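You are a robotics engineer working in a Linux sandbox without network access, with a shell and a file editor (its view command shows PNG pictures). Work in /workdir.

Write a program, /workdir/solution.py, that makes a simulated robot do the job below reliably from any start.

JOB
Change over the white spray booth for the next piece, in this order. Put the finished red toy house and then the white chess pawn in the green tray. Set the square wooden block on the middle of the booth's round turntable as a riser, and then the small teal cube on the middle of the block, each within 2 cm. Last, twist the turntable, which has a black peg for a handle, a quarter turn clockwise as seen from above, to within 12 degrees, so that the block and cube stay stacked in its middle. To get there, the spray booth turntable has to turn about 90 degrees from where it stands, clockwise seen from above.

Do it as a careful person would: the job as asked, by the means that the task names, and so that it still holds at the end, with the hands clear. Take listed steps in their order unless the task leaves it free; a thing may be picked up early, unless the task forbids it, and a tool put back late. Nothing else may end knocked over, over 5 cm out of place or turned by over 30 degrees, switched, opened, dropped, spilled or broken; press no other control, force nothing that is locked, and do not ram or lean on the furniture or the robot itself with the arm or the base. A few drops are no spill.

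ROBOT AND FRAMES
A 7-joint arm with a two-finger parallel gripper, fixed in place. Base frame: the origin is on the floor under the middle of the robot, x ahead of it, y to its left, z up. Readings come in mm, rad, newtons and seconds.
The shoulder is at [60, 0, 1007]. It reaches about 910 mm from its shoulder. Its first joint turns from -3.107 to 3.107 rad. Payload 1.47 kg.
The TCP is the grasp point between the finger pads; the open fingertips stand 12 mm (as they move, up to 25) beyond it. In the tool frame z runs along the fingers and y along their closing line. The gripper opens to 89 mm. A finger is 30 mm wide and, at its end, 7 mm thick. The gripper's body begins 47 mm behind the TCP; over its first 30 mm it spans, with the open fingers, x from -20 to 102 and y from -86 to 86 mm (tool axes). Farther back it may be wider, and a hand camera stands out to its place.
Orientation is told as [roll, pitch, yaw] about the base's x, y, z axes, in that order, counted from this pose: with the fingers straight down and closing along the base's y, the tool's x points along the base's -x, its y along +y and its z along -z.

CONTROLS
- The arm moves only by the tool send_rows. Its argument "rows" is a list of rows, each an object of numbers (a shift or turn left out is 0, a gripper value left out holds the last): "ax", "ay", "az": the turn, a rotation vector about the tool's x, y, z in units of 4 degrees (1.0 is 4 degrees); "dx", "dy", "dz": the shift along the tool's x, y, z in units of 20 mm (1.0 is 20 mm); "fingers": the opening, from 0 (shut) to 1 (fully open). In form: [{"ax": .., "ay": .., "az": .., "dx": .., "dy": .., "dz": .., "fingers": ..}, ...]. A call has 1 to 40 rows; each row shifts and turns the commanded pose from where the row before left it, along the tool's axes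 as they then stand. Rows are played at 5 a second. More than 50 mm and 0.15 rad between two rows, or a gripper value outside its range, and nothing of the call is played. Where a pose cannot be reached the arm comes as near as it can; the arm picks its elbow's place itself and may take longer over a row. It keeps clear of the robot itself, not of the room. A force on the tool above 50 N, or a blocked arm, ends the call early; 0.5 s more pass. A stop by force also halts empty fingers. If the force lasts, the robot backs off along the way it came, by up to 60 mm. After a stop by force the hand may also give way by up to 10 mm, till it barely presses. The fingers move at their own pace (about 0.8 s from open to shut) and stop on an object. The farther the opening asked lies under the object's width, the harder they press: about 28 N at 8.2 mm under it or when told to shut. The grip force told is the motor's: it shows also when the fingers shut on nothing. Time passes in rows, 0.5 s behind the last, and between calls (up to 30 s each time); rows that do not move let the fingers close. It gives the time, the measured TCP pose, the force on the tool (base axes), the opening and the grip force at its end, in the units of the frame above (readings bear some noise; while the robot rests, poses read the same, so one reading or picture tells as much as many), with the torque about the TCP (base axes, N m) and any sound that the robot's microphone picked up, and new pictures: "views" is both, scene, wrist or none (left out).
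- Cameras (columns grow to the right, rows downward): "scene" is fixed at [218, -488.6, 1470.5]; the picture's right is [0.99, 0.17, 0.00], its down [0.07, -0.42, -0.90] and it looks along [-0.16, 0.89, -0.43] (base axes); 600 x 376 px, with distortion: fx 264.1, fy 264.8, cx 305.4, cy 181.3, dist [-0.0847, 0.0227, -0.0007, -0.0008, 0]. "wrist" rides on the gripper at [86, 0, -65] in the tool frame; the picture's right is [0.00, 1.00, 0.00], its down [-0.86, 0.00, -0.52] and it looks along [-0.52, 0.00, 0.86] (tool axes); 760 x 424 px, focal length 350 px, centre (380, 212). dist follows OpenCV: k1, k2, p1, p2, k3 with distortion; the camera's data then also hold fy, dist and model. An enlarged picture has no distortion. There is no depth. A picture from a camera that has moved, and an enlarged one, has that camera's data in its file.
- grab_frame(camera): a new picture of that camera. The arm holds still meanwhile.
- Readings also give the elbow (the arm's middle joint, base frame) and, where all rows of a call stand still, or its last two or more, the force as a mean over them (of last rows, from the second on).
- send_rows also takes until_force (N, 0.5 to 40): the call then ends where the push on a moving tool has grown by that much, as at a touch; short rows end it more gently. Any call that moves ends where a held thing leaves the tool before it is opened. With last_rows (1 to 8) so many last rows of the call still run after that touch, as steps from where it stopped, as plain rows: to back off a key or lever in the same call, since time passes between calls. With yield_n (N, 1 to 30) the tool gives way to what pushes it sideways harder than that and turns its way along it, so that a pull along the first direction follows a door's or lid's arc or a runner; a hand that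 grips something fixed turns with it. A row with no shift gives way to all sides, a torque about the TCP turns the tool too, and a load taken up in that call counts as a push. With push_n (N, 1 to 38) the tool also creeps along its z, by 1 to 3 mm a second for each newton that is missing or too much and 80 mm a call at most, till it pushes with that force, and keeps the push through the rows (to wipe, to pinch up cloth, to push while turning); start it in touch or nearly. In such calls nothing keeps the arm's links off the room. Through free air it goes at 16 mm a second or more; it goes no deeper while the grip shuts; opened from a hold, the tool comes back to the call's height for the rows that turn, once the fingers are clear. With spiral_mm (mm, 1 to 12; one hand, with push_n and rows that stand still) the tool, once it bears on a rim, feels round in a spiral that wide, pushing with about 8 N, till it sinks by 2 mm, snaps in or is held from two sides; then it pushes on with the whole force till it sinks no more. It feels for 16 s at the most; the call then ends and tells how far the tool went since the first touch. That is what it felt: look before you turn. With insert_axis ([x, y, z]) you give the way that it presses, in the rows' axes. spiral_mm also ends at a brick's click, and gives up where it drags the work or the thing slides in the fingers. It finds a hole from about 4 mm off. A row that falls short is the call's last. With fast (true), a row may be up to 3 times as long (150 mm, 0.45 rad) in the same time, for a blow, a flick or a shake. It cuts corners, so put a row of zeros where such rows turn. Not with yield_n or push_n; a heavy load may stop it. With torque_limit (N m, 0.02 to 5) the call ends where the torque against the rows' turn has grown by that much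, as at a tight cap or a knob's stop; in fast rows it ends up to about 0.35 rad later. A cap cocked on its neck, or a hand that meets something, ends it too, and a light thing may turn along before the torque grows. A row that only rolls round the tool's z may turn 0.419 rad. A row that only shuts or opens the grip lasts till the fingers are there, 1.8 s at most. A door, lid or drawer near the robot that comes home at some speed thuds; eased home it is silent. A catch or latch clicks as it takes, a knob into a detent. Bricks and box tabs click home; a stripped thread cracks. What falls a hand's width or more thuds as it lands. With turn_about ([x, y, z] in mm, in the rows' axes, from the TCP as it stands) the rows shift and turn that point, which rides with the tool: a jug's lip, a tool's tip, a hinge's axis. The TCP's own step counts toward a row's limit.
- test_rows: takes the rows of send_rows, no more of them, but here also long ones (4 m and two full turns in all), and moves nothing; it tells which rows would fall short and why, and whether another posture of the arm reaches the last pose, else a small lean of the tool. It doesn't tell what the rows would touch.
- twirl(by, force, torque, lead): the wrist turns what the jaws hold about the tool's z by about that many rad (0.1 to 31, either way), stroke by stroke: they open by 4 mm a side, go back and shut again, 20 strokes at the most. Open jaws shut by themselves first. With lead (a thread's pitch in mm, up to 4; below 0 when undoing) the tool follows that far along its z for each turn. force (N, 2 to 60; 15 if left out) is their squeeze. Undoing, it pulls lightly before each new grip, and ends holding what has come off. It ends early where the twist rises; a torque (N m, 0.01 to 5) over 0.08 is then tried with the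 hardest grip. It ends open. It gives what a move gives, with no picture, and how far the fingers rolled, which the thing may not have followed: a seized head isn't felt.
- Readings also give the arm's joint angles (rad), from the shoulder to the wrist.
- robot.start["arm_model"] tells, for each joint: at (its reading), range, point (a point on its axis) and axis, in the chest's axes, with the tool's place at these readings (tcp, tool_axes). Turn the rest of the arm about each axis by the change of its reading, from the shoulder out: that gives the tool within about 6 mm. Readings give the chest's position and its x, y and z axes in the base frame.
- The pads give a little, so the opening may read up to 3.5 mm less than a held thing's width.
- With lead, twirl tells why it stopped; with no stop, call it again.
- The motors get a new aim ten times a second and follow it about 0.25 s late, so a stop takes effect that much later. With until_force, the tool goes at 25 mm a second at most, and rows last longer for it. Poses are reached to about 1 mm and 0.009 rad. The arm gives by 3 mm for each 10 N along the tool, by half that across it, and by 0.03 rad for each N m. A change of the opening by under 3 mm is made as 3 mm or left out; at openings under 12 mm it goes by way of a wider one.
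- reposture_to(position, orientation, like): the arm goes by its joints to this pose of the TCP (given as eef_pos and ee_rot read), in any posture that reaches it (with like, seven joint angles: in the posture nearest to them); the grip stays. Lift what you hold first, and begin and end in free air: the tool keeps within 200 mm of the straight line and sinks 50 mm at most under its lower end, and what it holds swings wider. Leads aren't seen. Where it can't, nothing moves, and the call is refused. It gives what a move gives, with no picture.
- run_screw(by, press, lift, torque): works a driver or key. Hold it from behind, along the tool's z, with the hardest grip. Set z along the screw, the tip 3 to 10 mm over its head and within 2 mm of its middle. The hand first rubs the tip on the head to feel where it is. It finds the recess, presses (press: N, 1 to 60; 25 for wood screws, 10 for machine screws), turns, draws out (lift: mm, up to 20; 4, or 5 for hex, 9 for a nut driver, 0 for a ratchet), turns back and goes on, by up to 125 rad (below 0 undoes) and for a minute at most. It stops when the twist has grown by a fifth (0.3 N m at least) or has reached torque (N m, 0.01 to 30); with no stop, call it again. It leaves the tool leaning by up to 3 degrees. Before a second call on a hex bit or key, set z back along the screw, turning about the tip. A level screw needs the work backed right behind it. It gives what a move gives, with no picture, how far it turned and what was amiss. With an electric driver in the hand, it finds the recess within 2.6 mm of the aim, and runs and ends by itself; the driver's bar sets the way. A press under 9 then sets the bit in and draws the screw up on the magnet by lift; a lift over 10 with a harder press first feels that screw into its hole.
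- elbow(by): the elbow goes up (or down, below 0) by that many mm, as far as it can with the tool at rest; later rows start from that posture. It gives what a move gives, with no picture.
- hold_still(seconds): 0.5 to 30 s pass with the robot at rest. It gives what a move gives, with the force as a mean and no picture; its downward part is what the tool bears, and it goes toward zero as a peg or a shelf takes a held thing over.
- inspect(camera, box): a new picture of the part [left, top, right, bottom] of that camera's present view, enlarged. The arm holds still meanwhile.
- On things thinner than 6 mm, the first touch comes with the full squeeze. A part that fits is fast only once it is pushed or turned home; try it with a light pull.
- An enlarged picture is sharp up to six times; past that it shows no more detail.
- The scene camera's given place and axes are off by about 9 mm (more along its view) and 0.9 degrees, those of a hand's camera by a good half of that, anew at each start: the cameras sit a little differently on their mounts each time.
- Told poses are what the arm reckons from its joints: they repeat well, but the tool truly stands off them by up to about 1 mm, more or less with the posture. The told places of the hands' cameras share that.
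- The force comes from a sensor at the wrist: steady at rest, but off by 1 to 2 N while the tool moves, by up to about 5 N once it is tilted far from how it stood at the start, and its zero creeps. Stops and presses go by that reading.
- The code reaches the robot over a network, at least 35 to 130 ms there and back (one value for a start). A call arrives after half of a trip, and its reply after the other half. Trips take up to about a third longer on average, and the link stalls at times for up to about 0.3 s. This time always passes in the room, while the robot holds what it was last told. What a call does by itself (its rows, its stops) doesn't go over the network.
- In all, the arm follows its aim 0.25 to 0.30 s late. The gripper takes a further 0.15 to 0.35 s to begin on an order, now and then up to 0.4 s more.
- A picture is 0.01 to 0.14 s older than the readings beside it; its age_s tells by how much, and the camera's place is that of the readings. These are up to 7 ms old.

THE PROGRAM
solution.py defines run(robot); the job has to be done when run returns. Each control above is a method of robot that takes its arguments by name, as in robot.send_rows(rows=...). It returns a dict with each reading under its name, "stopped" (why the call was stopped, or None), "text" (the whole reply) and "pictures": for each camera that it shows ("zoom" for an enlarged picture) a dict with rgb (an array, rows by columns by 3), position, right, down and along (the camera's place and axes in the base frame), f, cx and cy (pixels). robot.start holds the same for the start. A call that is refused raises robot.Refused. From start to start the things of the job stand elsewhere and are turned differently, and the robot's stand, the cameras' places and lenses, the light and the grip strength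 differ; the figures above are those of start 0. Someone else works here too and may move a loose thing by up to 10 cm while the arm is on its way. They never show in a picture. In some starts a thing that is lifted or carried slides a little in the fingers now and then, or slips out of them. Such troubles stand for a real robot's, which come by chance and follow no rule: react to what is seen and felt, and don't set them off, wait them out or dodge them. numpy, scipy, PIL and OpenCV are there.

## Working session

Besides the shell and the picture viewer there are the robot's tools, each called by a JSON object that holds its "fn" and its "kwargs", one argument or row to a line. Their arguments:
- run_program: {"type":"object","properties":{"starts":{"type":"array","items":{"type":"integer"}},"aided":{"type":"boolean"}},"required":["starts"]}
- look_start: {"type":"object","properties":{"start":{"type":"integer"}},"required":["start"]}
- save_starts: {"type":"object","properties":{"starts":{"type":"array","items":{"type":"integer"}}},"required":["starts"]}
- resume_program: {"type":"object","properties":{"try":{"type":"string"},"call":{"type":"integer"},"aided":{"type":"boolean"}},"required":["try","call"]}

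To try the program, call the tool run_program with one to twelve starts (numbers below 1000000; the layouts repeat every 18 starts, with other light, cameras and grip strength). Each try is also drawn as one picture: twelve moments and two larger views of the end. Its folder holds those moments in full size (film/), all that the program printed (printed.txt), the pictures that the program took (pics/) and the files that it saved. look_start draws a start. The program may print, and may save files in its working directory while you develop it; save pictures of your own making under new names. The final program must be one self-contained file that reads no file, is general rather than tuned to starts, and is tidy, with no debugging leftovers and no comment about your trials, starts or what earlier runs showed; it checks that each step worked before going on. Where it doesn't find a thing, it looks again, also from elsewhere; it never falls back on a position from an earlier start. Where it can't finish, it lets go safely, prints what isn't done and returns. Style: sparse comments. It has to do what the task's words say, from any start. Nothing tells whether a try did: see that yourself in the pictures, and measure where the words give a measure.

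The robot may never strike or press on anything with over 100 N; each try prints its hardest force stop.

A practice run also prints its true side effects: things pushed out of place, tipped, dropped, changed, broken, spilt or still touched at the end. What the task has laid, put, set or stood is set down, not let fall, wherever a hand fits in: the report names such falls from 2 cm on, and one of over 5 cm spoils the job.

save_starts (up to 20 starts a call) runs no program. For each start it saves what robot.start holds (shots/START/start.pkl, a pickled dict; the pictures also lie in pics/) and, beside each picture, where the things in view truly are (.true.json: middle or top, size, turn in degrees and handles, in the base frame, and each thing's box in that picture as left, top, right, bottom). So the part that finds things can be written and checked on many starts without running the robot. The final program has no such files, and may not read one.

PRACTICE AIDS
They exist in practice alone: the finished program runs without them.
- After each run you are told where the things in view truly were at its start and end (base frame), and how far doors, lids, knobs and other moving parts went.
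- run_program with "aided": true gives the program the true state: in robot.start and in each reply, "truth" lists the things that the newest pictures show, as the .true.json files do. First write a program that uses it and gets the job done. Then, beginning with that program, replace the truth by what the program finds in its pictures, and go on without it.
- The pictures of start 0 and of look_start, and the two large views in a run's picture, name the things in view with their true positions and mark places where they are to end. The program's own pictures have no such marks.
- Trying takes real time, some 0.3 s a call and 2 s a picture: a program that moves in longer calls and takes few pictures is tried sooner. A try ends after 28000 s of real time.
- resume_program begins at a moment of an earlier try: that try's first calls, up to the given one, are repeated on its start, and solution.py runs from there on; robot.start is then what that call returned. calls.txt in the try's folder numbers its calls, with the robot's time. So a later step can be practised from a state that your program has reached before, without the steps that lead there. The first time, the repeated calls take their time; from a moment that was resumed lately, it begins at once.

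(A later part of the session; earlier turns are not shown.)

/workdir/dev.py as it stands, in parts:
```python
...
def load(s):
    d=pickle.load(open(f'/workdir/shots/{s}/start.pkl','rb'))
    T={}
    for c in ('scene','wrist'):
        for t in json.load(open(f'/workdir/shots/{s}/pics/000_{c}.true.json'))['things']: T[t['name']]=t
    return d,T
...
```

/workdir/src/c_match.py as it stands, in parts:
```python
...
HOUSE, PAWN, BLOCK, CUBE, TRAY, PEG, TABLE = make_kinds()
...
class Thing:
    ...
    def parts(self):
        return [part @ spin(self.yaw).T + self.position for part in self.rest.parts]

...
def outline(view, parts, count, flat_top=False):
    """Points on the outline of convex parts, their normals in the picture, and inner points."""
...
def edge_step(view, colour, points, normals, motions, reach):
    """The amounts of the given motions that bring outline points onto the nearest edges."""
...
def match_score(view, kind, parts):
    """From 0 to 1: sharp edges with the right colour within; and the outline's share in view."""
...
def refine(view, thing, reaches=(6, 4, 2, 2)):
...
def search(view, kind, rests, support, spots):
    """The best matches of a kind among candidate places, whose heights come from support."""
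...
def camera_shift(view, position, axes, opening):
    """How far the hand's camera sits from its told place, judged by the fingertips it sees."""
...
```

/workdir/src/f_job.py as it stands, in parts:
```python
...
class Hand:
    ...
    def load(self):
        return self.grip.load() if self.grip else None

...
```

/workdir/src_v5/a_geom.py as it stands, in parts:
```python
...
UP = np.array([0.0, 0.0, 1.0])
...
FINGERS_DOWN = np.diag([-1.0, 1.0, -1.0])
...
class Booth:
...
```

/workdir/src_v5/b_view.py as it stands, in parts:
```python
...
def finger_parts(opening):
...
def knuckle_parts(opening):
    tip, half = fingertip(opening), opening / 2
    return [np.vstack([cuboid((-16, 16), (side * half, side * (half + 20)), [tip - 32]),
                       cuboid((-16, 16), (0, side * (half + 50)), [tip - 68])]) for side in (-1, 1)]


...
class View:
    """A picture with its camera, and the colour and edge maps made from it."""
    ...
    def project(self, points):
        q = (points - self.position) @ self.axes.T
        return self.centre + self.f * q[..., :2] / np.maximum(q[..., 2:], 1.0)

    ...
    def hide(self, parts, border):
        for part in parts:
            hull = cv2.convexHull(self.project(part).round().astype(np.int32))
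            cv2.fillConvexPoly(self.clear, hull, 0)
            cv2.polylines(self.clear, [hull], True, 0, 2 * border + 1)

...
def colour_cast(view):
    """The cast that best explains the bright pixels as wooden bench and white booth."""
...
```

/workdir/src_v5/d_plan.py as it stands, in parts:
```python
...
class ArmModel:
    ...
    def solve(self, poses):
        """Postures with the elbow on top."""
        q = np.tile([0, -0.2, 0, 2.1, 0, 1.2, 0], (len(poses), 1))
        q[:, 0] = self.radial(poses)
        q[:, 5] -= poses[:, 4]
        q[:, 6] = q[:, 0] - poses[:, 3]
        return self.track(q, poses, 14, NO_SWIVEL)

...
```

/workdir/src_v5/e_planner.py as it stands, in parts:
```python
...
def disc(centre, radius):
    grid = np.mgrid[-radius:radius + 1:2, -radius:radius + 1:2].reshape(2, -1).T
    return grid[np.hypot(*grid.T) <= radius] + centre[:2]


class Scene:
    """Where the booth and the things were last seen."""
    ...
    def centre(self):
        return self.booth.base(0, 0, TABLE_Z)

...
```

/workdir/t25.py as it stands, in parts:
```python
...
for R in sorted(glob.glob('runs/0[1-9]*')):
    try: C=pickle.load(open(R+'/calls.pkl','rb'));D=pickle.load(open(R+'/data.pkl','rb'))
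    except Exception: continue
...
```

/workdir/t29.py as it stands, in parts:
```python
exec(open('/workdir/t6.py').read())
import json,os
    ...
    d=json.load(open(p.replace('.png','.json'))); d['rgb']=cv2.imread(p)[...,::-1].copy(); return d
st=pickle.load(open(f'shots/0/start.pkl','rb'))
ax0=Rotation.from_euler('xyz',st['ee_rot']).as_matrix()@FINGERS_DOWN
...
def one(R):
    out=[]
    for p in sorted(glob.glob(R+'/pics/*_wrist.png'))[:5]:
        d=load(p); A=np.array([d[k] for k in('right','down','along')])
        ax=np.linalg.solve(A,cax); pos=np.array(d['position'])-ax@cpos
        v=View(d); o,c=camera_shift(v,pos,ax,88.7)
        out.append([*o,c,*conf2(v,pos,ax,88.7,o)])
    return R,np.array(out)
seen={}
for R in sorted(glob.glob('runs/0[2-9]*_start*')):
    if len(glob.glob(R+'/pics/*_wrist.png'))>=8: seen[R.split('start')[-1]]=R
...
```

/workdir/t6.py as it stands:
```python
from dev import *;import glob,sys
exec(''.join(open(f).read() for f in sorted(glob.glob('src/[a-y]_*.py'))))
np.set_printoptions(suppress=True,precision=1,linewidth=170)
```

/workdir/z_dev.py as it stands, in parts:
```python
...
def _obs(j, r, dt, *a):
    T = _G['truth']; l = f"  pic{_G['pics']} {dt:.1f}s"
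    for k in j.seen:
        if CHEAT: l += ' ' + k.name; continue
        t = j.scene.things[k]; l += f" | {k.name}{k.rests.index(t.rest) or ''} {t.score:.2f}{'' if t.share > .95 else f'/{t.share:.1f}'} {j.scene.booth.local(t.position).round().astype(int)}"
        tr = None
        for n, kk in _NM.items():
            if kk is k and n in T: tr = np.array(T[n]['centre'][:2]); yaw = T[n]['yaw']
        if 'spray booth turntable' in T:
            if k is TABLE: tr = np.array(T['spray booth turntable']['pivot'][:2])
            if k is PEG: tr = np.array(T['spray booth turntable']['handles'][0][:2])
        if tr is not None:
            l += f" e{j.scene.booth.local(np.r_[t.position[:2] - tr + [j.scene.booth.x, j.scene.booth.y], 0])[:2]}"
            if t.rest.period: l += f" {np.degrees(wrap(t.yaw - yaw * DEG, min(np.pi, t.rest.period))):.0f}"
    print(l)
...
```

```bash
cd /workdir && grep -v "^   #" runs/047_start313/log.txt | cut -c1-330
```

```text
  go [-156.  -26. 1094.] h10 t40
  pic1 0.4s
  go [-364.   87. 1094.] h32 t40
  pic2 0.2s
  go [-287.  311. 1094.] h30 t40
  pic3 0.2s
  go [-360.  -80. 1094.] h-35 t40
  pic4 0.2s
  go [-303. -140. 1094.] h62 t40
  pic5 0.2s
  go [ -50.   69. 1029.] h36 t60
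  pic6 0.2s
  go [ -56.  -79. 1029.] h-31 t60
  pic7 0.2s
  go [-362. -324. 1094.] h-11 t50
  pic8 0.2s
  go [-205.  368. 1119.] h9 t60
  pic9 0.2s
  go [-210.  140. 1073.] h-34 t60
  pic10 2.3s | pawn 0.92 [-254  -78  900] e[-3. -3.] | house 1.00 [-50 -60 930] e[-3.8  3.7] 3 | peg 0.89 [ -1 -93 930] e[-6.7  6.3]
  go [-222.  167. 1140.] h-23 t10
  pic11 3.4s | pawn 0.85 [-253  -75  900] e[-1.9 -1.5] | tray 0.55/0.9 [-203  378  900] e[-8.5 -1. ] 1 | block 0.95 [-231  228  900] e[-4.8 -0. ] 1 | cube 0.97 [-238  104  900] e[-3.5  0. ] -1
FIND peg
  go [-113.  -41. 1047.] h-25 t40
  pic12 0.5s | house 0.99 [-48 -62 930] e[-1.9  0.6] 1 | peg 0.91 [  3 -99 930] e[-2.6  1.2]
SURVEY Booth(x=np.float64(420.390018774483), y=np.float64(575.5756373435139), angle=0.7847046509994065) 44.960264666552206 goal -178.18773852975818 shift 0.94 [ 0.2 -3.3 10.7]
PICK house
  grip [-55. -61. 962.] h-9 t30 w40 o66 cost 0.10 0.1s
  go [ -55.  -61. 1024.] h-9 t40
  pic13 0.5s | house 0.81 [-46 -63 930] e[ 0.5 -0.3] 1 | peg 0.86 [  6 -99 930] e[-0.2  0.6]
PLACE house
  go [-189.  369.  997.] h35 t30
  pic14 0.4s | tray 0.87/0.6 [-198  378  900] e[-3.7 -0.3] 1
  pic15 0.4s | tray 0.97/0.6 [-195  377  900] e[-0.8 -1.3] 1 | house 0.87 [-184  372  903] e[-0.2 -0.6] 1
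PICK pawn
  grip [-257.  -79.  947.] h45 t25 w20 o46 cost 0.03 0.4s
  go [-257.  -79. 1009.] h45 t25
  pic16 0.6s | pawn 1.00 [-252  -76  900] e[-0.8 -2. ] | cube 0.97 [-238  104  900] e[-3.5  0. ] -1
PLACE pawn
  go [-240.  385. 1012.] h10 t25
  pic17 0.4s | tray 0.95/0.7 [-197  379  900] e[-2.2  0.4] 1 | block 0.95 [-231  228  900] e[-4.8 -0. ] 1 | house 0.99 [-186  373  903] e[-1.6  0.7] 1
  pic18 0.3s | pawn 1.00 [-234  386  903] e[-1.8 -0.6] | tray 0.98/0.8 [-196  379  900] e[-1.8  0.2] 1 | block 0.95 [-231  228  900] e[-4.8 -0. ] 1 | house 0.99 [-186  373  903] e[-1.5  0.6] 1
PICK block
  grip [-232.  222.  929.] h84 t40 w60 o86 cost 0.11 0.1s
  go [-232.  222.  991.] h84 t40
  pic19 2.5s | pawn 1.00 [-234  386  903] e[-1.8 -0.6] | tray 0.98/0.8 [-196  379  900] e[-1.8  0.2] 1 | block 0.99 [-225  228  900] e[ 1.  -0.6] 1 | house 0.99 [-186  373  903] e[-1.5  0.6] 1
PLACE block
  go [ -5.  -4. 991.] h43 t45
  pic20 0.7s | block 0.00 [  0   0 930] e[-0.  -0.6] 1
PICK cube
  grip [-243.  113.  932.] h-56 t45 w25 o51 cost 0.30 0.2s
  go [-243.  113.  994.] h-56 t45
  pic21 0.5s | cube 0.98 [-235  104  900] e[-1.4  0.1] 0
PLACE cube
  go [-69. -65. 992.] h43 t45
  pic22 0.5s | block 0.84 [  0   0 930] e[-0.5 -0.2] 1 | peg 0.91 [   6 -100  930] e[0.1 0.2]
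  go [  -7.   -7. 1019.] h43 t49
  pic23 0.5s | block 0.84 [  0   0 930] e[-0.5 -0.2] 1 | cube 0.98 [  2  -2 960] e[ 0.5 -1.3] 0
TURN -91.55417589816618
  go [  -2. -102. 1026.] h15 t45
  pic24 0.7s | cube 0.68 [ -1   5 960] e[-1.8 -0.7] -3 | block 0.84 [ -1   6 930] e[-0.5 -0.2] 1 | peg 0.99 [  5 -95 930] e[-0.3 -0.8]
  pic25 0.5s | cube 0.80 [  6   5 960] e[-2.3 -1.4] -1 | block 0.84 [  8   6 930] e[-1.3 -3.1] -1 | peg 0.98 [-57 -67 930] e[-1.4  0.4]
TURN -47.74079642588953
  go [ -67.  -73. 1026.] h29 t44
  pic26 0.5s | cube 0.95 [  7   5 960] e[-1.7 -1.9] -1 | block 0.93 [  8   7 930] e[-1.1 -1.4] 0 | peg 0.98 [-57 -68 930] e[-0.6 -0.5]
  pic27 0.6s | cube 0.97 [ 11   3 960] e[-3.   0.4] -0 | block 0.95 [ 14   4 930] e[-2.2  0.9] 0 | peg 1.00 [-86  -4 930] e[-1.5 -0.3]
FIND tray
  go [-293.  354. 1018.] h19 t50
  pic28 2.7s | tray 0.59 [-196  386  900] e[-0.9  0.3] 1 | pawn 1.00 [-233  393  903] e[-0.9 -0.6] | house 0.98 [-187  379  903] e[-2.5 -0.6] -1
```

```bash
cd /workdir && cat > t30.py <<'EOF'
exec(open('/workdir/t6.py').read())
R=sys.argv[1]
D=pickle.load(open(R+'/data.pkl','rb'))
fs=sorted(glob.glob(R+'/pics/*_wrist.png'))
cast=colour_cast(View(dict(D[0]['pic'],rgb=cv2.imread(fs[0])[...,::-1].copy())));print(cast*100)
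ims=[]
for d,f in zip(D,fs[1:]):
    if d['n']>int(sys.argv[2]): break
    v=View(dict(d['pic'],rgb=cv2.imread(f)[...,::-1].copy()),d['axes']@D[-1]['shifts'][0],cast)
    v.hide([p@d['axes'].T+d['position'] for p in finger_parts(d['width'])+knuckle_parts(d['width'])],6)
    B=Booth(*d['booth']);sc=Scene(B)
    tr=np.array([*D[-1]['truth']['spray booth turntable']['pivot'][:2],920.])
    t0=Thing(TABLE,TABLE.rests[0],tr);t=refine(v,t0)
    found=search(v,TABLE,TABLE.rests,sc.support,disc(sc.centre(),190))
    print(d['n'],np.array(d['booth'][:2])-tr[:2],round(np.degrees(B.angle),1),'at truth',np.round(match_score(v,TABLE,t0.parts()),2).tolist(),'refined',t.position[:2]-tr[:2],round(t.score,2),'found',[((x.position[:2]-tr[:2]).round().tolist(),round(x.score,2),round(x.share,2)) for x in found[:3]])
    im=cv2.imread(f)
    for p in v.project(outline(v,t0.parts(),120,True)[0]): cv2.circle(im,tuple(np.clip(p,-999,9999).round().astype(int)),1,(0,255,0),-1)
    ims.append(cv2.putText(cv2.resize(im,(506,282),interpolation=cv2.INTER_AREA),str(d['n']),(5,20),0,.7,(0,255,255),2))
while len(ims)%3: ims.append(ims[0]*0)
cv2.imwrite('a.png',np.vstack([np.hstack(ims[i:i+3]) for i in range(0,len(ims),3)]))
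EOF
export OMP_NUM_THREADS=1 OPENBLAS_NUM_THREADS=1; python3 t30.py runs/047_start313 13
```

```text
[ 0. -9.]
1 [11.7 17.6] 47.5 at truth [0.44, 1.0] refined [-1.1 -2. ] 0.55 found [([1.0, -7.0], 0.44, 1.0), ([165.0, -34.0], 0.27, 0.75), ([79.0, 38.0], 0.28, 0.7)]
2 [11.7 17.6] 47.5 at truth [0.53, 0.49] refined [-2.6 -0.2] 0.89 found [([-8.0, -0.0], 0.58, 0.5), ([-9.0, -1.0], 0.52, 0.5), ([-79.0, 0.0], 0.2, 0.66)]
3 [ 5.7 -5.5] 45.4 at truth [0.0, 0.0] refined [-0.2  0.7] 0.0 found [([-156.0, 88.0], 0.3, 0.71), ([-156.0, 88.0], 0.29, 0.71), ([-111.0, 42.0], 0.24, 0.63)]
4 [ 4.7 -4. ] 45.3 at truth [0.0, 0.0] refined [-3.7  1. ] 0.54 found [([-6.0, -8.0], 0.86, 0.48), ([-10.0, -16.0], 0.43, 0.5), ([-74.0, -18.0], 0.35, 0.57)]
5 [ 4.8 -6.9] 44.8 at truth [0.25, 0.55] refined [-0.7 -3.8] 0.83 found [([5.0, -14.0], 0.36, 0.57), ([78.0, -180.0], 0.27, 0.7), ([61.0, -135.0], 0.23, 0.79)]
6 [ 3.8 -4.1] 45.2 at truth [0.0, 0.0] refined [ 2.3 -3. ] 0.0 found [([5.0, 61.0], 0.24, 0.67), ([41.0, 90.0], 0.21, 0.88), ([-29.0, 89.0], 0.2, 0.72)]
7 [ 5.2 -5.4] 45.2 at truth [0.0, 0.0] refined [-3.8 -4. ] 0.0 found [([94.0, -34.0], 0.23, 0.75), ([68.0, -12.0], 0.23, 0.68), ([163.0, -33.0], 0.2, 1.0)]
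8 [ 3. -4.] 45.1 at truth [0.0, 0.0] refined [-1.7 -4.3] 0.0 found [([56.0, -151.0], 0.28, 0.81), ([54.0, -172.0], 0.27, 0.85), ([48.0, -167.0], 0.24, 0.85)]
9 [ 4.9 -6.9] 44.8 at truth [0.0, 0.0] refined [ 1.6 -1.2] 0.0 found [([-134.0, 70.0], 0.24, 0.69), ([-156.0, 91.0], 0.21, 0.8), ([-175.0, 46.0], 0.25, 0.49)]
10 [  8.1 -10. ] 44.7 at truth [0.4, 1.0] refined [-3.5 -0.3] 0.49 found [([-11.0, 3.0], 0.47, 1.0), ([-9.0, 2.0], 0.42, 1.0), ([180.0, -71.0], 0.3, 0.69)]
11 [-10.6   2.6] 44.9 at truth [0.0, 0.0] refined [0. 0.] 0.0 found [([-188.0, 31.0], 0.31, 0.47), ([-195.0, 22.0], 0.28, 0.49), ([-188.0, 30.0], 0.28, 0.47)]
12 [-10.6   2.6] 45.0 at truth [0.36, 0.94] refined [-0.8 -1. ] 0.4 found [([-1.0, -1.0], 0.41, 0.94), ([-6.0, -5.0], 0.41, 0.93), ([80.0, 37.0], 0.24, 0.68)]
13 [-10.6   2.6] 45.0 at truth [0.33, 0.81] refined [-3.2 -2.6] 0.43 found [([-1.0, -7.0], 0.55, 0.78), ([168.0, -32.0], 0.3, 0.67), ([168.0, -32.0], 0.29, 0.67)]
```

View /workdir/a.png

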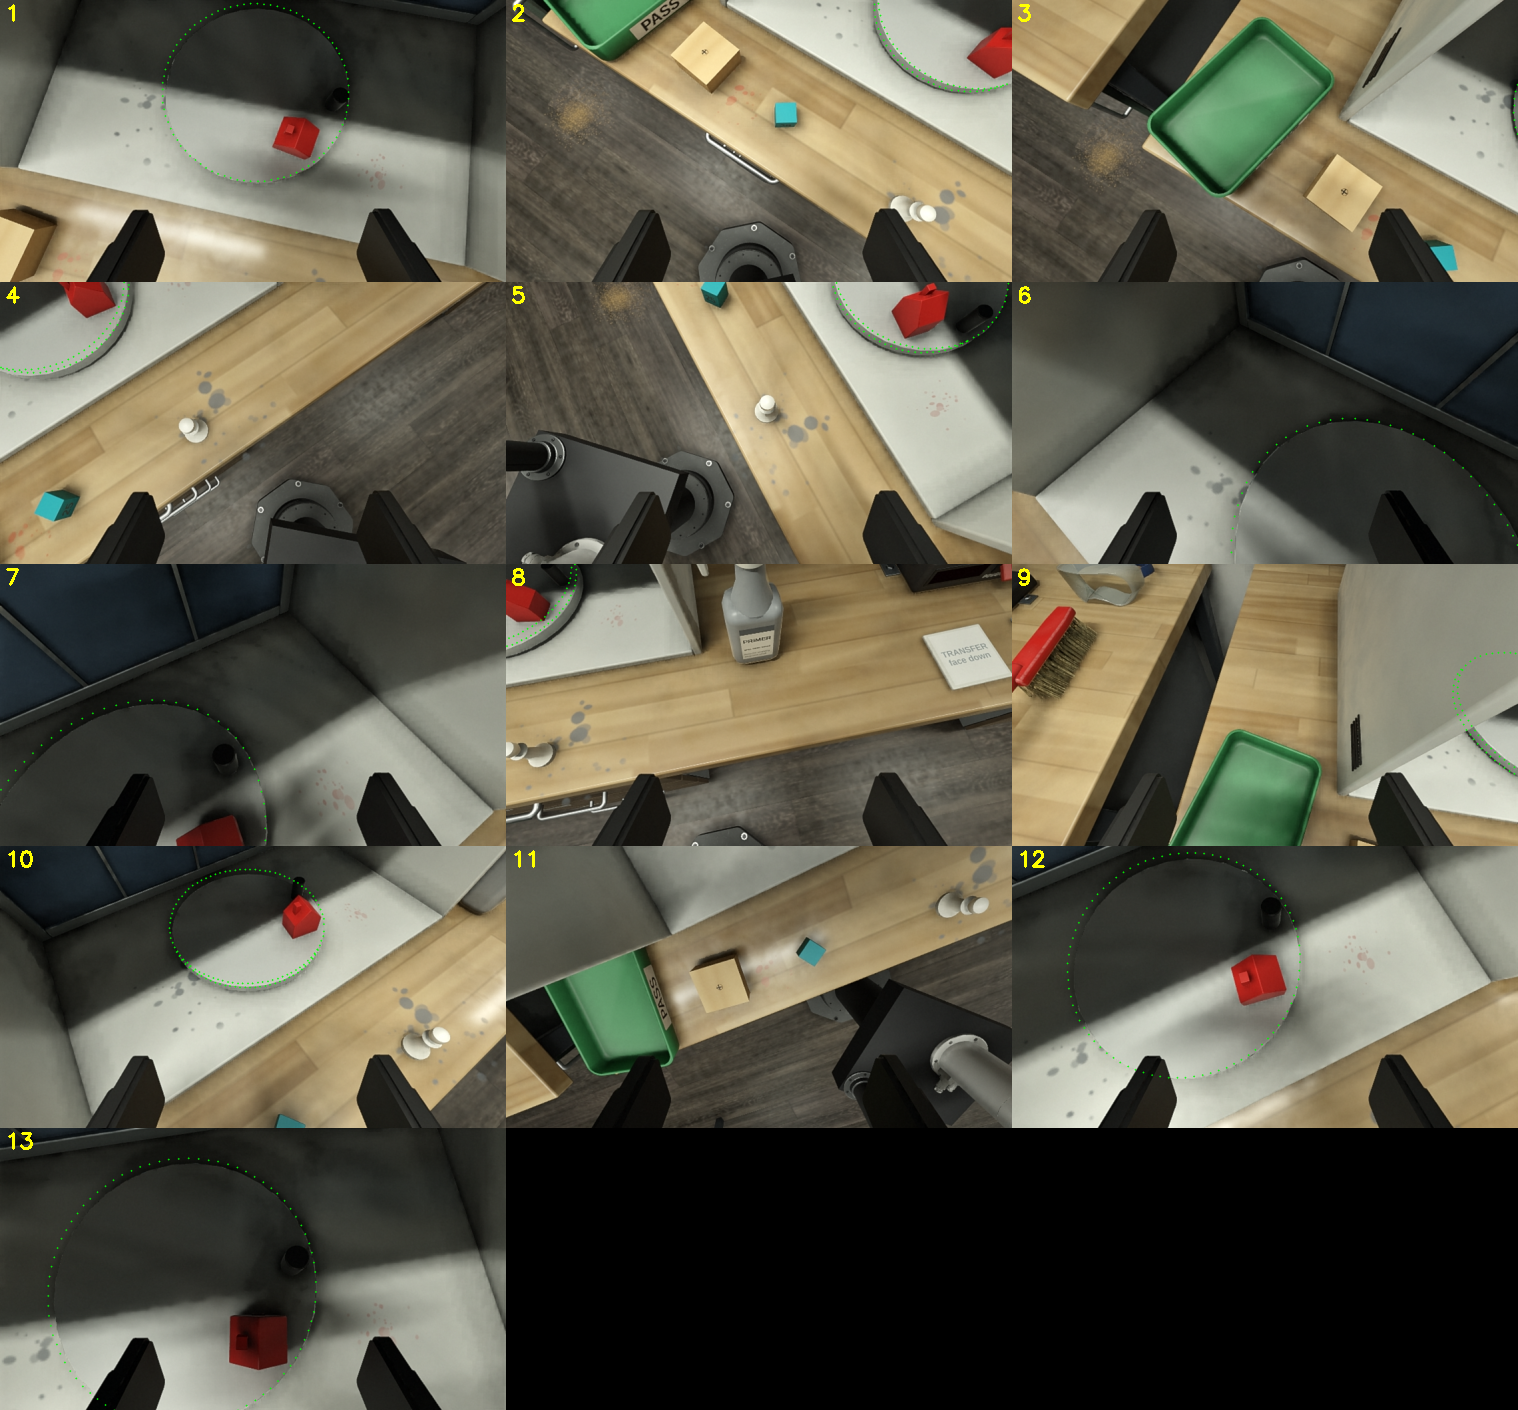

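```bash
cd /workdir && cat ev.py; ls runs/*/data.pkl | wc -l; ls runs/*/data.pkl | tr '\n' ' '
```

```text
# offline detector evaluation on aided runs
exec(open('/workdir/t6.py').read())
import time
NM={'toy house':HOUSE,'chess pawn':PAWN,'wooden block':BLOCK,'test cube':CUBE,'green tray':TRAY}
KIND={k.name:k for k in (HOUSE,PAWN,BLOCK,CUBE,TRAY,PEG,TABLE)}
def frames(pattern):
    for r in sorted(sum((glob.glob(f'/workdir/runs/{p}') for p in pattern.split(',')),[])):
        try: D=pickle.load(open(r+'/data.pkl','rb'))
        except Exception: continue
        fs=sorted(glob.glob(r+'/pics/*wrist.png'))[1:]
        for d,f in zip(D,fs):
            d['file']=f;d['run']=r;d['allshifts']=D[-1]['shifts'];yield d
def mkview(d,shift=None):
    P=dict(d['pic'],rgb=cv2.imread(d['file'])[...,::-1].copy())
    sh=np.median(d['allshifts'] or [np.zeros(3)],0) if shift is None else shift
    v=View(P,d['axes']@sh);v.hide([p@d['axes'].T+d['position'] for p in finger_parts(d['width'])+knuckle_parts(d['width'])],6)
    if d['held']:
        n,r,p,y=d['held'];v.hide(Thing(KIND[n],KIND[n].rests[r],p,y).parts(),18)
    return v
def mkscene(d):
    T=d['truth'];t=T['spray booth turntable'];sc=Scene(Booth(*t['pivot'][:2],round(d['booth'][2]/(np.pi/4))*np.pi/4));sc.doubt=0
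    sc.things[TABLE]=Thing(TABLE,TABLE.rests[0],np.array([*t['pivot'][:2],920.]));sc.things[PEG]=Thing(PEG,PEG.rests[0],np.array([*t['handles'][0][:2],930.]))
    for n,k in NM.items():
        if n in T and not (d['held'] and d['held'][0]==k.name):
            t=T[n];tip=t.get('tilt',0)>8 and k is not CUBE
            sc.things[k]=Thing(k,k.rests[int(tip)],np.array([*t['centre'][:2],t['foot_top_z'][0]],float),t['yaw']*DEG)
    return sc
def draw(im,v,th,col):
    p,n,i=outline(v,th.parts(),150,th.kind.flat_top)
    for q in v.project(p): cv2.circle(im,np.int32(q*16),8,col,-1,cv2.LINE_AA,4)
def crop(d,v,th,text,size=150):
    im=cv2.imread(d['file']);c=v.project(th.middle());r=max(30,v.scale(th.middle())*np.linalg.norm(th.rest.size)*0.75);k=size/2/r
    M=np.array([[k,0,size/2-k*c[0]],[0,k,size/2-k*c[1]]]);o=cv2.warpAffine(im,M,(size,size),flags=cv2.INTER_CUBIC)
    p,n,i=outline(v,th.parts(),60,th.kind.flat_top)
    for q in v.project(p): cv2.circle(o,np.int32((M@[*q,1])*16),10,(255,0,255),-1,cv2.LINE_AA,4)
    cv2.putText(o,text,(2,12),0,.4,(0,0,0),3);cv2.putText(o,text,(2,12),0,.4,(0,255,255),1);return o
def one(d):
    v=mkview(d);sc=mkscene(d);out=[]
    for k in (PEG,TRAY,BLOCK,CUBE,HOUSE,PAWN,TABLE):
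        if d['held'] and d['held'][0]==k.name: continue
        t0=time.process_time()
        F=search(v,k,k.rests,sc.support,disc(sc.centre(),620 if k is not TABLE else 150));dt=time.process_time()-t0
        t=sc.things.get(k);vis=v.sees(np.vstack(t.parts())).mean() if t else 0
        near=lambda f:t is not None and np.linalg.norm((f.position-t.position)[:2])<(12 if k is not TRAY else 15) and (k.rests.index(f.rest)>0)==(k.rests.index(t.rest)>0)
        good=[f for f in F if near(f)];bad=[f for f in F if not near(f)]
        tag=d['run'].split('/')[-1].replace('_start','s')+f":{d['n']}"
        r=dict(kind=k.name,tag=tag,vis=vis,dt=dt,good=good[0].score if good else 0,bad=bad[0].score if bad else 0)
        if good: r['err']=sc.booth.local(good[0].position)-sc.booth.local(t.position);r['yaw']=wrap(good[0].yaw-t.yaw,min(np.pi,t.rest.period) or 1e-9)/DEG;r['gim']=crop(d,v,good[0],f"{tag} {good[0].score:.2f} {np.hypot(*r['err'][:2]):.0f}");r['scale']=v.scale(t.position)
        elif vis>.5: r['gim']=crop(d,v,t,tag+' none')
        if bad: r['bim']=crop(d,v,bad[0],f"{tag} {bad[0].score:.2f}/{r['good']:.2f}");r['bdist']=np.linalg.norm((bad[0].position-t.position)[:2]) if t else 999
        out.append(r)
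    return out
if __name__=='__main__':
    from multiprocessing import Pool
    cv2.setNumThreads(1)
    fr=[d for d in frames(sys.argv[1]) if d['booth'] and 'spray booth turntable' in d['truth']]
    with Pool(2) as p: R=sum(p.map(one,fr[::int(sys.argv[2])],4),[])
    pickle.dump(R,open('ev.pkl','wb'))
    for k in KIND:
        r=[x for x in R if x['kind']==k];full=[x for x in r if x['vis']>.99];g=np.array([x['good'] for x in full]);b=np.sort([x['bad'] for x in r])[::-1]
        e=np.array([np.hypot(*x['err'][:2]) for x in full if 'err' in x]);e2=np.array([np.hypot(*x['err'][:2]) for x in r if 'err' in x and x['vis']<=.99 and x['good']>.45] or [0])
        print(f"{k:9} n={len(full)} good pct0/5/25/50 {np.percentile(g,[0,5,25,50]).round(2).tolist()} bad {b[:8].round(2).tolist()} err 50/90/100 {np.percentile(e,[50,90,100])} partial {np.percentile(e2,[50,90,100])} dt {np.mean([x['dt'] for x in r]):.2f}")
55
runs/012_start0/data.pkl runs/012_start13/data.pkl runs/015_start1/data.pkl runs/015_start10/data.pkl runs/015_start2/data.pkl runs/015_start3/data.pkl runs/015_start4/data.pkl runs/015_start6/data.pkl runs/016_start13/data.pkl runs/016_start5/data.pkl runs/016_start7/data.pkl runs/016_start8/data.pkl runs/019_start11/data.pkl runs/019_start12/data.pkl runs/019_start5/data.pkl runs/019_start9/data.pkl runs/025_start0/data.pkl runs/025_start15/data.pkl runs/025_start5/data.pkl runs/025_start6/data.pkl runs/026_start0/data.pkl runs/026_start11/data.pkl runs/026_start15/data.pkl runs/026_start16/data.pkl runs/027_start11/data.pkl runs/027_start18/data.pkl runs/027_start20/data.pkl runs/027_start22/data.pkl runs/027_start23/data.pkl runs/027_start25/data.pkl runs/028_start14/data.pkl runs/028_start17/data.pkl runs/028_start19/data.pkl runs/028_start21/data.pkl runs/028_start24/data.pkl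 runs/029_start27/data.pkl runs/029_start28/data.pkl runs/029_start30/data.pkl runs/029_start31/data.pkl runs/029_start33/data.pkl runs/029_start36/data.pkl runs/040_start0/data.pkl runs/040_start103/data.pkl runs/040_start110/data.pkl runs/040_start15/data.pkl runs/040_start22/data.pkl runs/041_start110/data.pkl runs/041_start112/data.pkl runs/041_start113/data.pkl runs/041_start114/data.pkl runs/041_start115/data.pkl runs/041_start22/data.pkl runs/047_start105/data.pkl runs/047_start313/data.pkl runs/047_start36/data.pkl 
```

```bash
cd /workdir && ls shots/5 shots/5/pics; python3 -c "
import json;d=json.load(open('shots/5/pics/000_scene.true.json'));print([x for x in (d if isinstance(d,list) else d['things']) if 'turntable' in x['name']])"; ls shots/5/pics/*true* 
```

```text
shots/5:
pics
start.pkl

shots/5/pics:
000_scene.json
000_scene.png
000_scene.true.json
000_wrist.json
000_wrist.png
000_wrist.true.json
[{'name': 'spray booth turntable top', 'top': [361.0, 573.0, 930.0], 'size': [140.0, 140.0], 'yaw': -45.0}, {'name': 'spray booth turntable', 'centre': [362.0, 572.0, 923.0], 'handles': [[424.0, 509.0, 947.0]], 'moves': 'turns', 'axis': [0.0, 0.0, 1.0], 'pivot': [361.0, 573.0, 920.0], 'now': 0.0, 'shut_open': [0.0, 360.0], 'box': [428, 131, 486, 163]}]
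shots/5/pics/000_scene.true.json
shots/5/pics/000_wrist.true.json
```

```bash
cd /workdir && cat > tset.py <<'EOF'
# dataset of all wrist pictures with open fingers, with the turntable's true middle
exec(open('/workdir/t6.py').read())
import json,os
from multiprocessing import Pool
def load(p):
    d=json.load(open(p.replace('.png','.json'))); d['rgb']=cv2.imread(p)[...,::-1].copy(); return d
st=pickle.load(open(f'shots/0/start.pkl','rb'))
ax0=Rotation.from_euler('xyz',st['ee_rot']).as_matrix()@FINGERS_DOWN
p0=st['pictures']['wrist']
cpos=(np.array(p0['position'])-st['eef_pos'])@ax0
cax=np.array([p0[k] for k in('right','down','along')])@ax0
def truth(S):
    for s in range(S%18,72,18):
        for c in ('scene','wrist'):
            d=json.load(open(f'shots/{s}/pics/000_{c}.true.json'))
            for x in (d if isinstance(d,list) else d['things']):
                if x['name']=='spray booth turntable': return np.array(x['pivot'])
def one(R):
    out=[];fs=sorted(glob.glob(R+'/pics/*_wrist.png'));cast=colour_cast(View(load(fs[0])))
    for p in fs[1:]:
        d=load(p); A=np.array([d[k] for k in('right','down','along')])
        ax=np.linalg.solve(A,cax); pos=np.array(d['position'])-ax@cpos
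        o,c=camera_shift(View(d),pos,ax,88.7)
        if c>0.5: out.append(dict(file=p,axes=ax,position=pos,o=o,c=c,cast=cast,truth=truth(int(R.split('start')[-1])),run=R))
    sh=max(out[:3],key=lambda d:d['c'])['o']
    for d in out: d['shift']=sh
    return out
def mkview(d):
    v=View(load(d['file']),d['axes']@d['shift'],d['cast']);v.hide([p@d['axes'].T+d['position'] for p in finger_parts(88.7)+knuckle_parts(88.7)],6);return v
if __name__=='__main__' and sys.argv[0]=='tset.py':
    seen={}
    for R in sorted(glob.glob('runs/0[2-9]*_start*')):
        if len(glob.glob(R+'/pics/*_wrist.png'))>=12: seen[R.split('start')[-1]]=R
    with Pool(2) as P: res=sum(P.map(one,list(seen.values())),[])
    pickle.dump(res,open('tset.pkl','wb'));print(len(res),len(seen))
EOF
cat > t31.py <<'EOF'
exec(open('/workdir/tset.py').read())
DS=pickle.load(open('tset.pkl','rb'))
def refine2(view, thing, free, reaches=(10,6,4,2,2)):
    thing=Thing(thing.kind,thing.rest,thing.position.copy())
    for reach in reaches:
        points,normals,_=outline(view,thing.parts(),120,True)
        step=edge_step(view,'any',points,normals,[*np.eye(3)[:2],UP*free],reach)
        thing.position+=step*[1,1,free]
    thing.score,thing.share=match_score(view,TABLE,thing.parts());return thing
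def one(d):
    v=mkview(d);t0=Thing(TABLE,TABLE.rests[0],d['truth'].astype(float))
    s,sh=match_score(v,TABLE,t0.parts())
    if sh<.6: return None
    a=refine2(v,t0,0);b=refine2(v,t0,1)
    return d['run'],d['file'][-13:-10],sh,a.score,a.position-t0.position,b.score,b.position-t0.position
with Pool(2) as P: R=[r for r in P.map(one,DS) if r]
for run in sorted({r[0] for r in R}):
    x=[r for r in R if r[0]==run][:5]
    print(run[5:].ljust(13),'fixed',' '.join(f"{r[3]:.2f}/{np.hypot(*r[4][:2]):.1f}" for r in x),' free',' '.join(f"{r[5]:.2f}/{np.hypot(*r[6][:2]):.1f}/{r[6][2]:+.0f}" for r in x))
for k in (3,5): print(np.percentile([r[k] for r in R],[0,2,10,50]).round(2).tolist(),np.percentile([np.hypot(*r[k+1][:2]) for r in R],[50,90,98,100]))
EOF
export OMP_NUM_THREADS=1 OPENBLAS_NUM_THREADS=1; time python3 tset.py; time python3 t31.py
```

```text
937 49
025_start5    fixed 0.84/2.3 0.76/2.0 0.61/1.6 0.79/1.0 0.63/2.1  free 0.90/2.6/-2 0.80/2.1/-1 0.74/1.6/-2 0.87/1.5/-1 0.89/1.6/-2
025_start6    fixed 0.82/2.7 0.90/1.0 0.69/1.4 0.64/0.2 0.64/1.4  free 0.88/2.8/-2 0.90/0.9/+0 0.84/2.1/-2 0.76/1.2/-2 0.85/2.1/-2
026_start16   fixed 0.71/1.0 0.63/4.2 0.83/1.0 0.56/1.1 0.65/1.2  free 0.96/1.4/-4 0.82/2.5/-6 0.87/1.2/-2 0.90/1.0/-2 0.82/0.3/-2
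027_start11   fixed 0.63/2.0 0.50/2.3 0.73/3.0 0.79/3.8 0.49/3.0  free 0.95/2.5/-6 0.76/2.1/-5 0.78/1.7/-4 0.82/1.5/-4 0.75/1.5/-4
027_start18   fixed 0.58/1.4 0.51/1.6 0.61/1.9 0.67/2.5 0.52/1.9  free 0.92/1.1/-4 0.90/0.4/-4 0.86/0.6/-3 1.00/0.4/-3 0.94/0.4/-4
027_start20   fixed 0.61/2.4 0.71/6.6 0.46/1.4 0.64/2.9 0.49/1.0  free 0.92/3.1/-6 0.81/4.5/-10 0.93/3.1/-6 0.91/2.6/-6 0.76/2.8/-7
027_start23   fixed 0.81/2.1 0.64/1.8 0.55/0.8 0.61/0.7 0.59/1.2  free 0.88/2.7/-2 0.83/2.6/-3 0.84/2.2/-3 0.84/2.1/-2 0.86/2.4/-2
027_start25   fixed 0.93/3.9 0.82/3.3 0.81/2.7 0.78/3.1 0.84/3.1  free 0.93/4.0/-0 0.84/3.4/-0 0.87/3.1/-1 0.83/3.6/-1 0.89/3.3/-0
028_start14   fixed 0.77/2.3 0.61/1.3 0.63/1.2 0.71/1.0 0.57/1.6  free 0.94/3.0/-3 0.89/2.8/-2 0.87/2.4/-3 0.98/2.7/-2 0.83/2.4/-3
028_start17   fixed 0.82/1.8 0.58/1.5 0.58/0.6 0.63/1.5 0.57/1.3  free 0.95/2.0/-3 0.87/0.8/-3 0.82/1.3/-3 0.91/0.6/-3 0.83/1.7/-2
028_start19   fixed 0.76/2.6 0.75/2.6 0.49/0.7 0.58/0.9 0.51/0.0  free 0.95/2.8/-4 0.89/3.0/-5 0.85/2.8/-4 0.96/2.3/-4 0.89/2.6/-4
028_start21   fixed 0.79/1.8 0.66/0.8 0.55/0.8 0.65/0.3 0.57/0.1  free 0.93/1.9/-3 0.84/1.3/-2 0.82/2.3/-3 0.84/1.4/-2 0.77/1.3/-2
028_start24   fixed 0.92/2.4 0.72/2.3 0.63/1.1 0.68/2.1 0.66/1.1  free 0.93/2.7/-1 0.84/3.1/-2 0.82/1.9/-2 0.90/3.1/-2 0.85/2.2/-2
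029_start27   fixed 0.82/2.1 0.82/3.0 0.66/3.5 0.75/1.3 0.52/1.3  free 0.94/2.5/-2 0.80/2.2/-2 0.69/4.2/-2 0.83/1.3/-2 0.73/2.2/-3
029_start28   fixed 0.89/4.0 0.62/2.7 0.61/3.8 0.65/1.9 0.69/2.2  free 0.92/4.3/-2 0.77/3.5/-2 0.80/3.0/-2 0.88/3.0/-3 0.89/3.5/-3
029_start30   fixed 0.92/4.0 0.78/2.7 0.50/1.8 0.55/1.2 0.57/2.4  free 0.95/4.1/-3 0.97/3.7/-4 0.85/3.0/-3 0.85/2.2/-3 0.94/3.3/-3
029_start31   fixed 0.74/1.3 0.75/5.7 0.76/1.5 0.49/1.6 0.73/1.3  free 0.91/1.1/-4 0.86/1.9/-6 0.82/1.3/-1 0.83/0.3/-2 0.84/0.8/-1
029_start33   fixed 0.63/2.4 0.52/2.2 0.44/3.1 0.69/1.4 0.75/1.2  free 0.88/2.6/-4 0.79/2.0/-3 0.94/2.6/-3 0.93/1.1/-3 0.91/0.9/-3
030_start100  fixed 0.83/4.0 0.65/3.1 0.65/3.0 0.71/4.3 0.77/2.2  free 0.91/3.9/-2 0.82/3.6/-2 0.83/2.8/-2 0.72/3.9/-2 0.85/3.0/-2
030_start101  fixed 0.77/1.3 0.51/1.2 0.52/1.4 0.57/1.7 0.55/0.5  free 0.93/2.2/-4 0.67/2.0/-4 0.66/1.3/-3 0.76/1.6/-3 0.75/1.8/-3
030_start102  fixed 0.81/2.3 0.47/2.0 0.55/1.0 0.55/1.5 0.53/1.2  free 0.94/2.9/-3 0.82/2.5/-4 0.75/2.6/-4 0.87/2.1/-3 0.85/2.6/-2
030_start104  fixed 0.76/3.1 0.68/2.7 0.71/1.2 0.85/1.7 0.55/2.9  free 0.94/3.1/-4 0.92/2.6/-2 0.83/1.3/-2 0.92/2.1/-1 0.86/1.9/-3
031_start106  fixed 0.65/1.3 0.75/1.3 0.56/2.6 0.63/2.1 0.69/2.7  free 0.96/0.7/-5 0.89/0.6/-4 0.90/0.6/-3 0.81/0.1/-3 0.93/0.5/-2
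031_start107  fixed 0.86/0.7 0.69/1.0 0.60/1.6 0.65/0.1 0.58/1.8  free 0.95/0.9/-3 0.81/1.3/-2 0.79/2.2/-2 0.77/1.0/-1 0.76/1.5/-2
031_start108  fixed 0.77/0.6 0.56/1.1 0.57/0.4 0.58/2.4 0.63/3.9  free 0.95/0.7/-3 0.83/0.3/-4 0.72/1.3/-4 0.85/0.5/-4 0.96/1.0/-3
031_start109  fixed 0.91/2.9 0.84/5.1 0.91/2.1 0.81/3.4 0.66/2.9  free 0.92/3.1/-1 0.85/5.1/-2 0.93/2.3/-1 0.81/3.5/-1 0.92/4.4/-3
031_start111  fixed 0.94/2.8 0.72/2.7 0.55/2.2 0.68/2.1 0.80/1.8  free 0.96/3.1/-1 0.78/2.9/-1 0.81/3.1/-2 0.75/3.1/-2 0.93/2.7/-1
040_start0    fixed 0.72/0.6 0.76/2.3 0.60/2.5 0.53/2.1 0.53/1.0  free 0.94/0.2/-4 0.79/0.8/-3 0.74/1.1/-4 0.73/1.0/-3 0.72/0.7/-3
040_start103  fixed 0.66/1.1 0.79/3.8 0.59/1.7 0.49/2.6 0.69/0.7  free 0.89/0.3/-5 0.80/1.2/-3 0.72/0.7/-4 0.88/1.1/-3 0.93/0.7/-4
040_start15   fixed 0.89/1.4 0.68/1.1 0.53/1.4 0.70/0.9 0.76/0.6  free 0.90/1.7/-2 0.74/1.4/-1 0.89/0.9/-2 0.79/1.4/-2 0.81/1.0/-1
041_start110  fixed 0.96/2.7 0.77/3.1 0.64/0.9 0.76/0.9 0.59/0.1  free 0.95/3.0/-1 0.82/3.3/+2 0.92/2.3/-3 0.98/1.3/-3 0.78/1.8/-3
041_start112  fixed 0.62/0.6 0.47/1.2 0.50/1.6 0.61/3.2 0.46/0.5  free 0.94/1.3/-4 0.82/0.7/-3 0.81/0.6/-3 0.87/0.6/-3 0.92/1.3/-4
041_start113  fixed 0.73/1.7 0.66/1.4 0.60/0.7 0.53/1.9 0.57/4.0  free 0.84/1.1/-5 0.75/0.9/-5 0.94/1.3/-3 0.72/0.5/-5 0.79/1.2/-4
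041_start114  fixed 0.76/2.2 0.59/1.2 0.74/2.6 0.67/1.0 0.53/1.6  free 0.84/1.4/-3 0.72/0.6/-2 0.90/1.6/-3 0.81/0.5/-1 0.65/1.5/-2
041_start115  fixed 0.82/1.4 0.53/1.7 0.58/1.3 0.53/1.4 0.62/1.6  free 0.96/1.5/-3 0.86/0.8/-3 0.86/0.9/-3 0.81/0.7/-4 0.87/1.4/-3
041_start22   fixed 0.69/0.5 0.72/3.7 0.51/1.9 0.65/2.5 0.56/2.0  free 0.93/0.5/-5 0.77/2.0/-4 0.79/0.5/-4 0.95/1.0/-3 0.80/0.2/-3
042_start200  fixed 0.65/1.7 0.59/0.8 0.65/2.1 0.58/0.9 0.59/1.8  free 0.77/1.3/-4 0.90/1.4/-3 0.98/1.2/-3 0.86/0.6/-3 0.95/1.1/-3
042_start201  fixed 0.89/2.4 0.62/2.0 0.64/1.7 0.60/1.6 0.82/1.7  free 0.92/2.7/-2 0.74/2.5/-1 0.84/2.4/-1 0.69/2.4/-1 0.84/2.1/-1
042_start202  fixed 0.88/1.4 0.75/1.8 0.59/0.6 0.70/1.4 0.86/1.2  free 0.97/1.8/-3 0.76/2.0/-1 0.87/1.1/-3 0.94/1.2/-3 0.96/1.7/-2
042_start204  fixed 0.66/3.5 0.48/1.4 0.61/1.4 0.70/1.7 0.52/0.5  free 0.96/2.6/-4 0.83/2.2/-4 0.90/1.2/-3 0.99/1.4/-3 0.92/2.0/-3
042_start205  fixed 0.76/1.1 0.77/2.7 0.50/2.3 0.49/2.9 0.53/2.1  free 0.85/1.4/-4 0.73/3.0/-4 0.80/0.9/-3 0.86/0.6/-4 0.79/0.7/-3
046_start203  fixed 0.78/2.6 0.65/1.8 0.54/1.5 0.60/2.3 0.52/1.2  free 0.89/3.2/-4 0.84/2.9/-4 0.82/2.2/-3 0.86/3.0/-3 0.85/2.8/-3
046_start315  fixed 0.69/1.7 0.61/1.5 0.47/3.0 0.63/1.2 0.66/3.3  free 0.94/1.4/-4 0.82/0.9/-5 0.88/0.7/-4 0.89/1.3/-4 0.97/0.4/-4
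046_start322  fixed 0.65/1.8 0.50/2.8 0.45/1.3 0.87/1.4 0.50/1.5  free 0.83/1.4/-3 0.86/1.1/-3 0.83/1.2/-3 0.92/1.6/-4 0.79/1.4/-3
046_start329  fixed 0.77/0.1 0.62/0.2 0.76/0.5 0.64/0.6 0.63/1.0  free 0.85/0.8/-2 0.77/0.5/-2 0.77/0.4/-1 0.79/0.8/-2 0.85/0.6/-2
046_start330  fixed 0.75/2.0 0.55/1.5 0.55/1.2 0.55/2.1 0.51/1.6  free 0.87/1.1/-3 0.74/0.4/-4 0.71/0.5/-4 0.83/0.6/-3 0.81/1.0/-3
047_start105  fixed 0.82/1.0 0.48/1.9 0.51/3.0 0.64/2.4 0.63/3.3  free 0.96/1.3/-4 0.77/0.9/-3 0.92/0.9/-3 0.82/1.0/-3 0.84/1.1/-3
047_start313  fixed 0.52/2.1 0.41/3.8 0.35/3.9 0.49/5.0 0.51/4.6  free 0.91/2.9/-6 0.72/1.5/-10 0.86/2.3/-6 0.81/2.6/-4 0.79/2.3/-5
047_start36   fixed 0.96/2.4 0.80/2.4 0.79/1.6 0.61/1.6 0.68/2.8  free 0.96/2.7/-2 0.77/1.0/+2 0.84/1.9/-1 0.64/2.5/-3 0.83/3.4/-2
[0.34, 0.42, 0.49, 0.62] [1.7 3.2 4.3 6.6]
[0.64, 0.71, 0.76, 0.86] [1.5 3.1 3.9 5.1]
real	1m5.858s
user	1m39.253s
sys	0m15.542s

real	0m13.794s
user	0m22.074s
sys	0m4.771s
```

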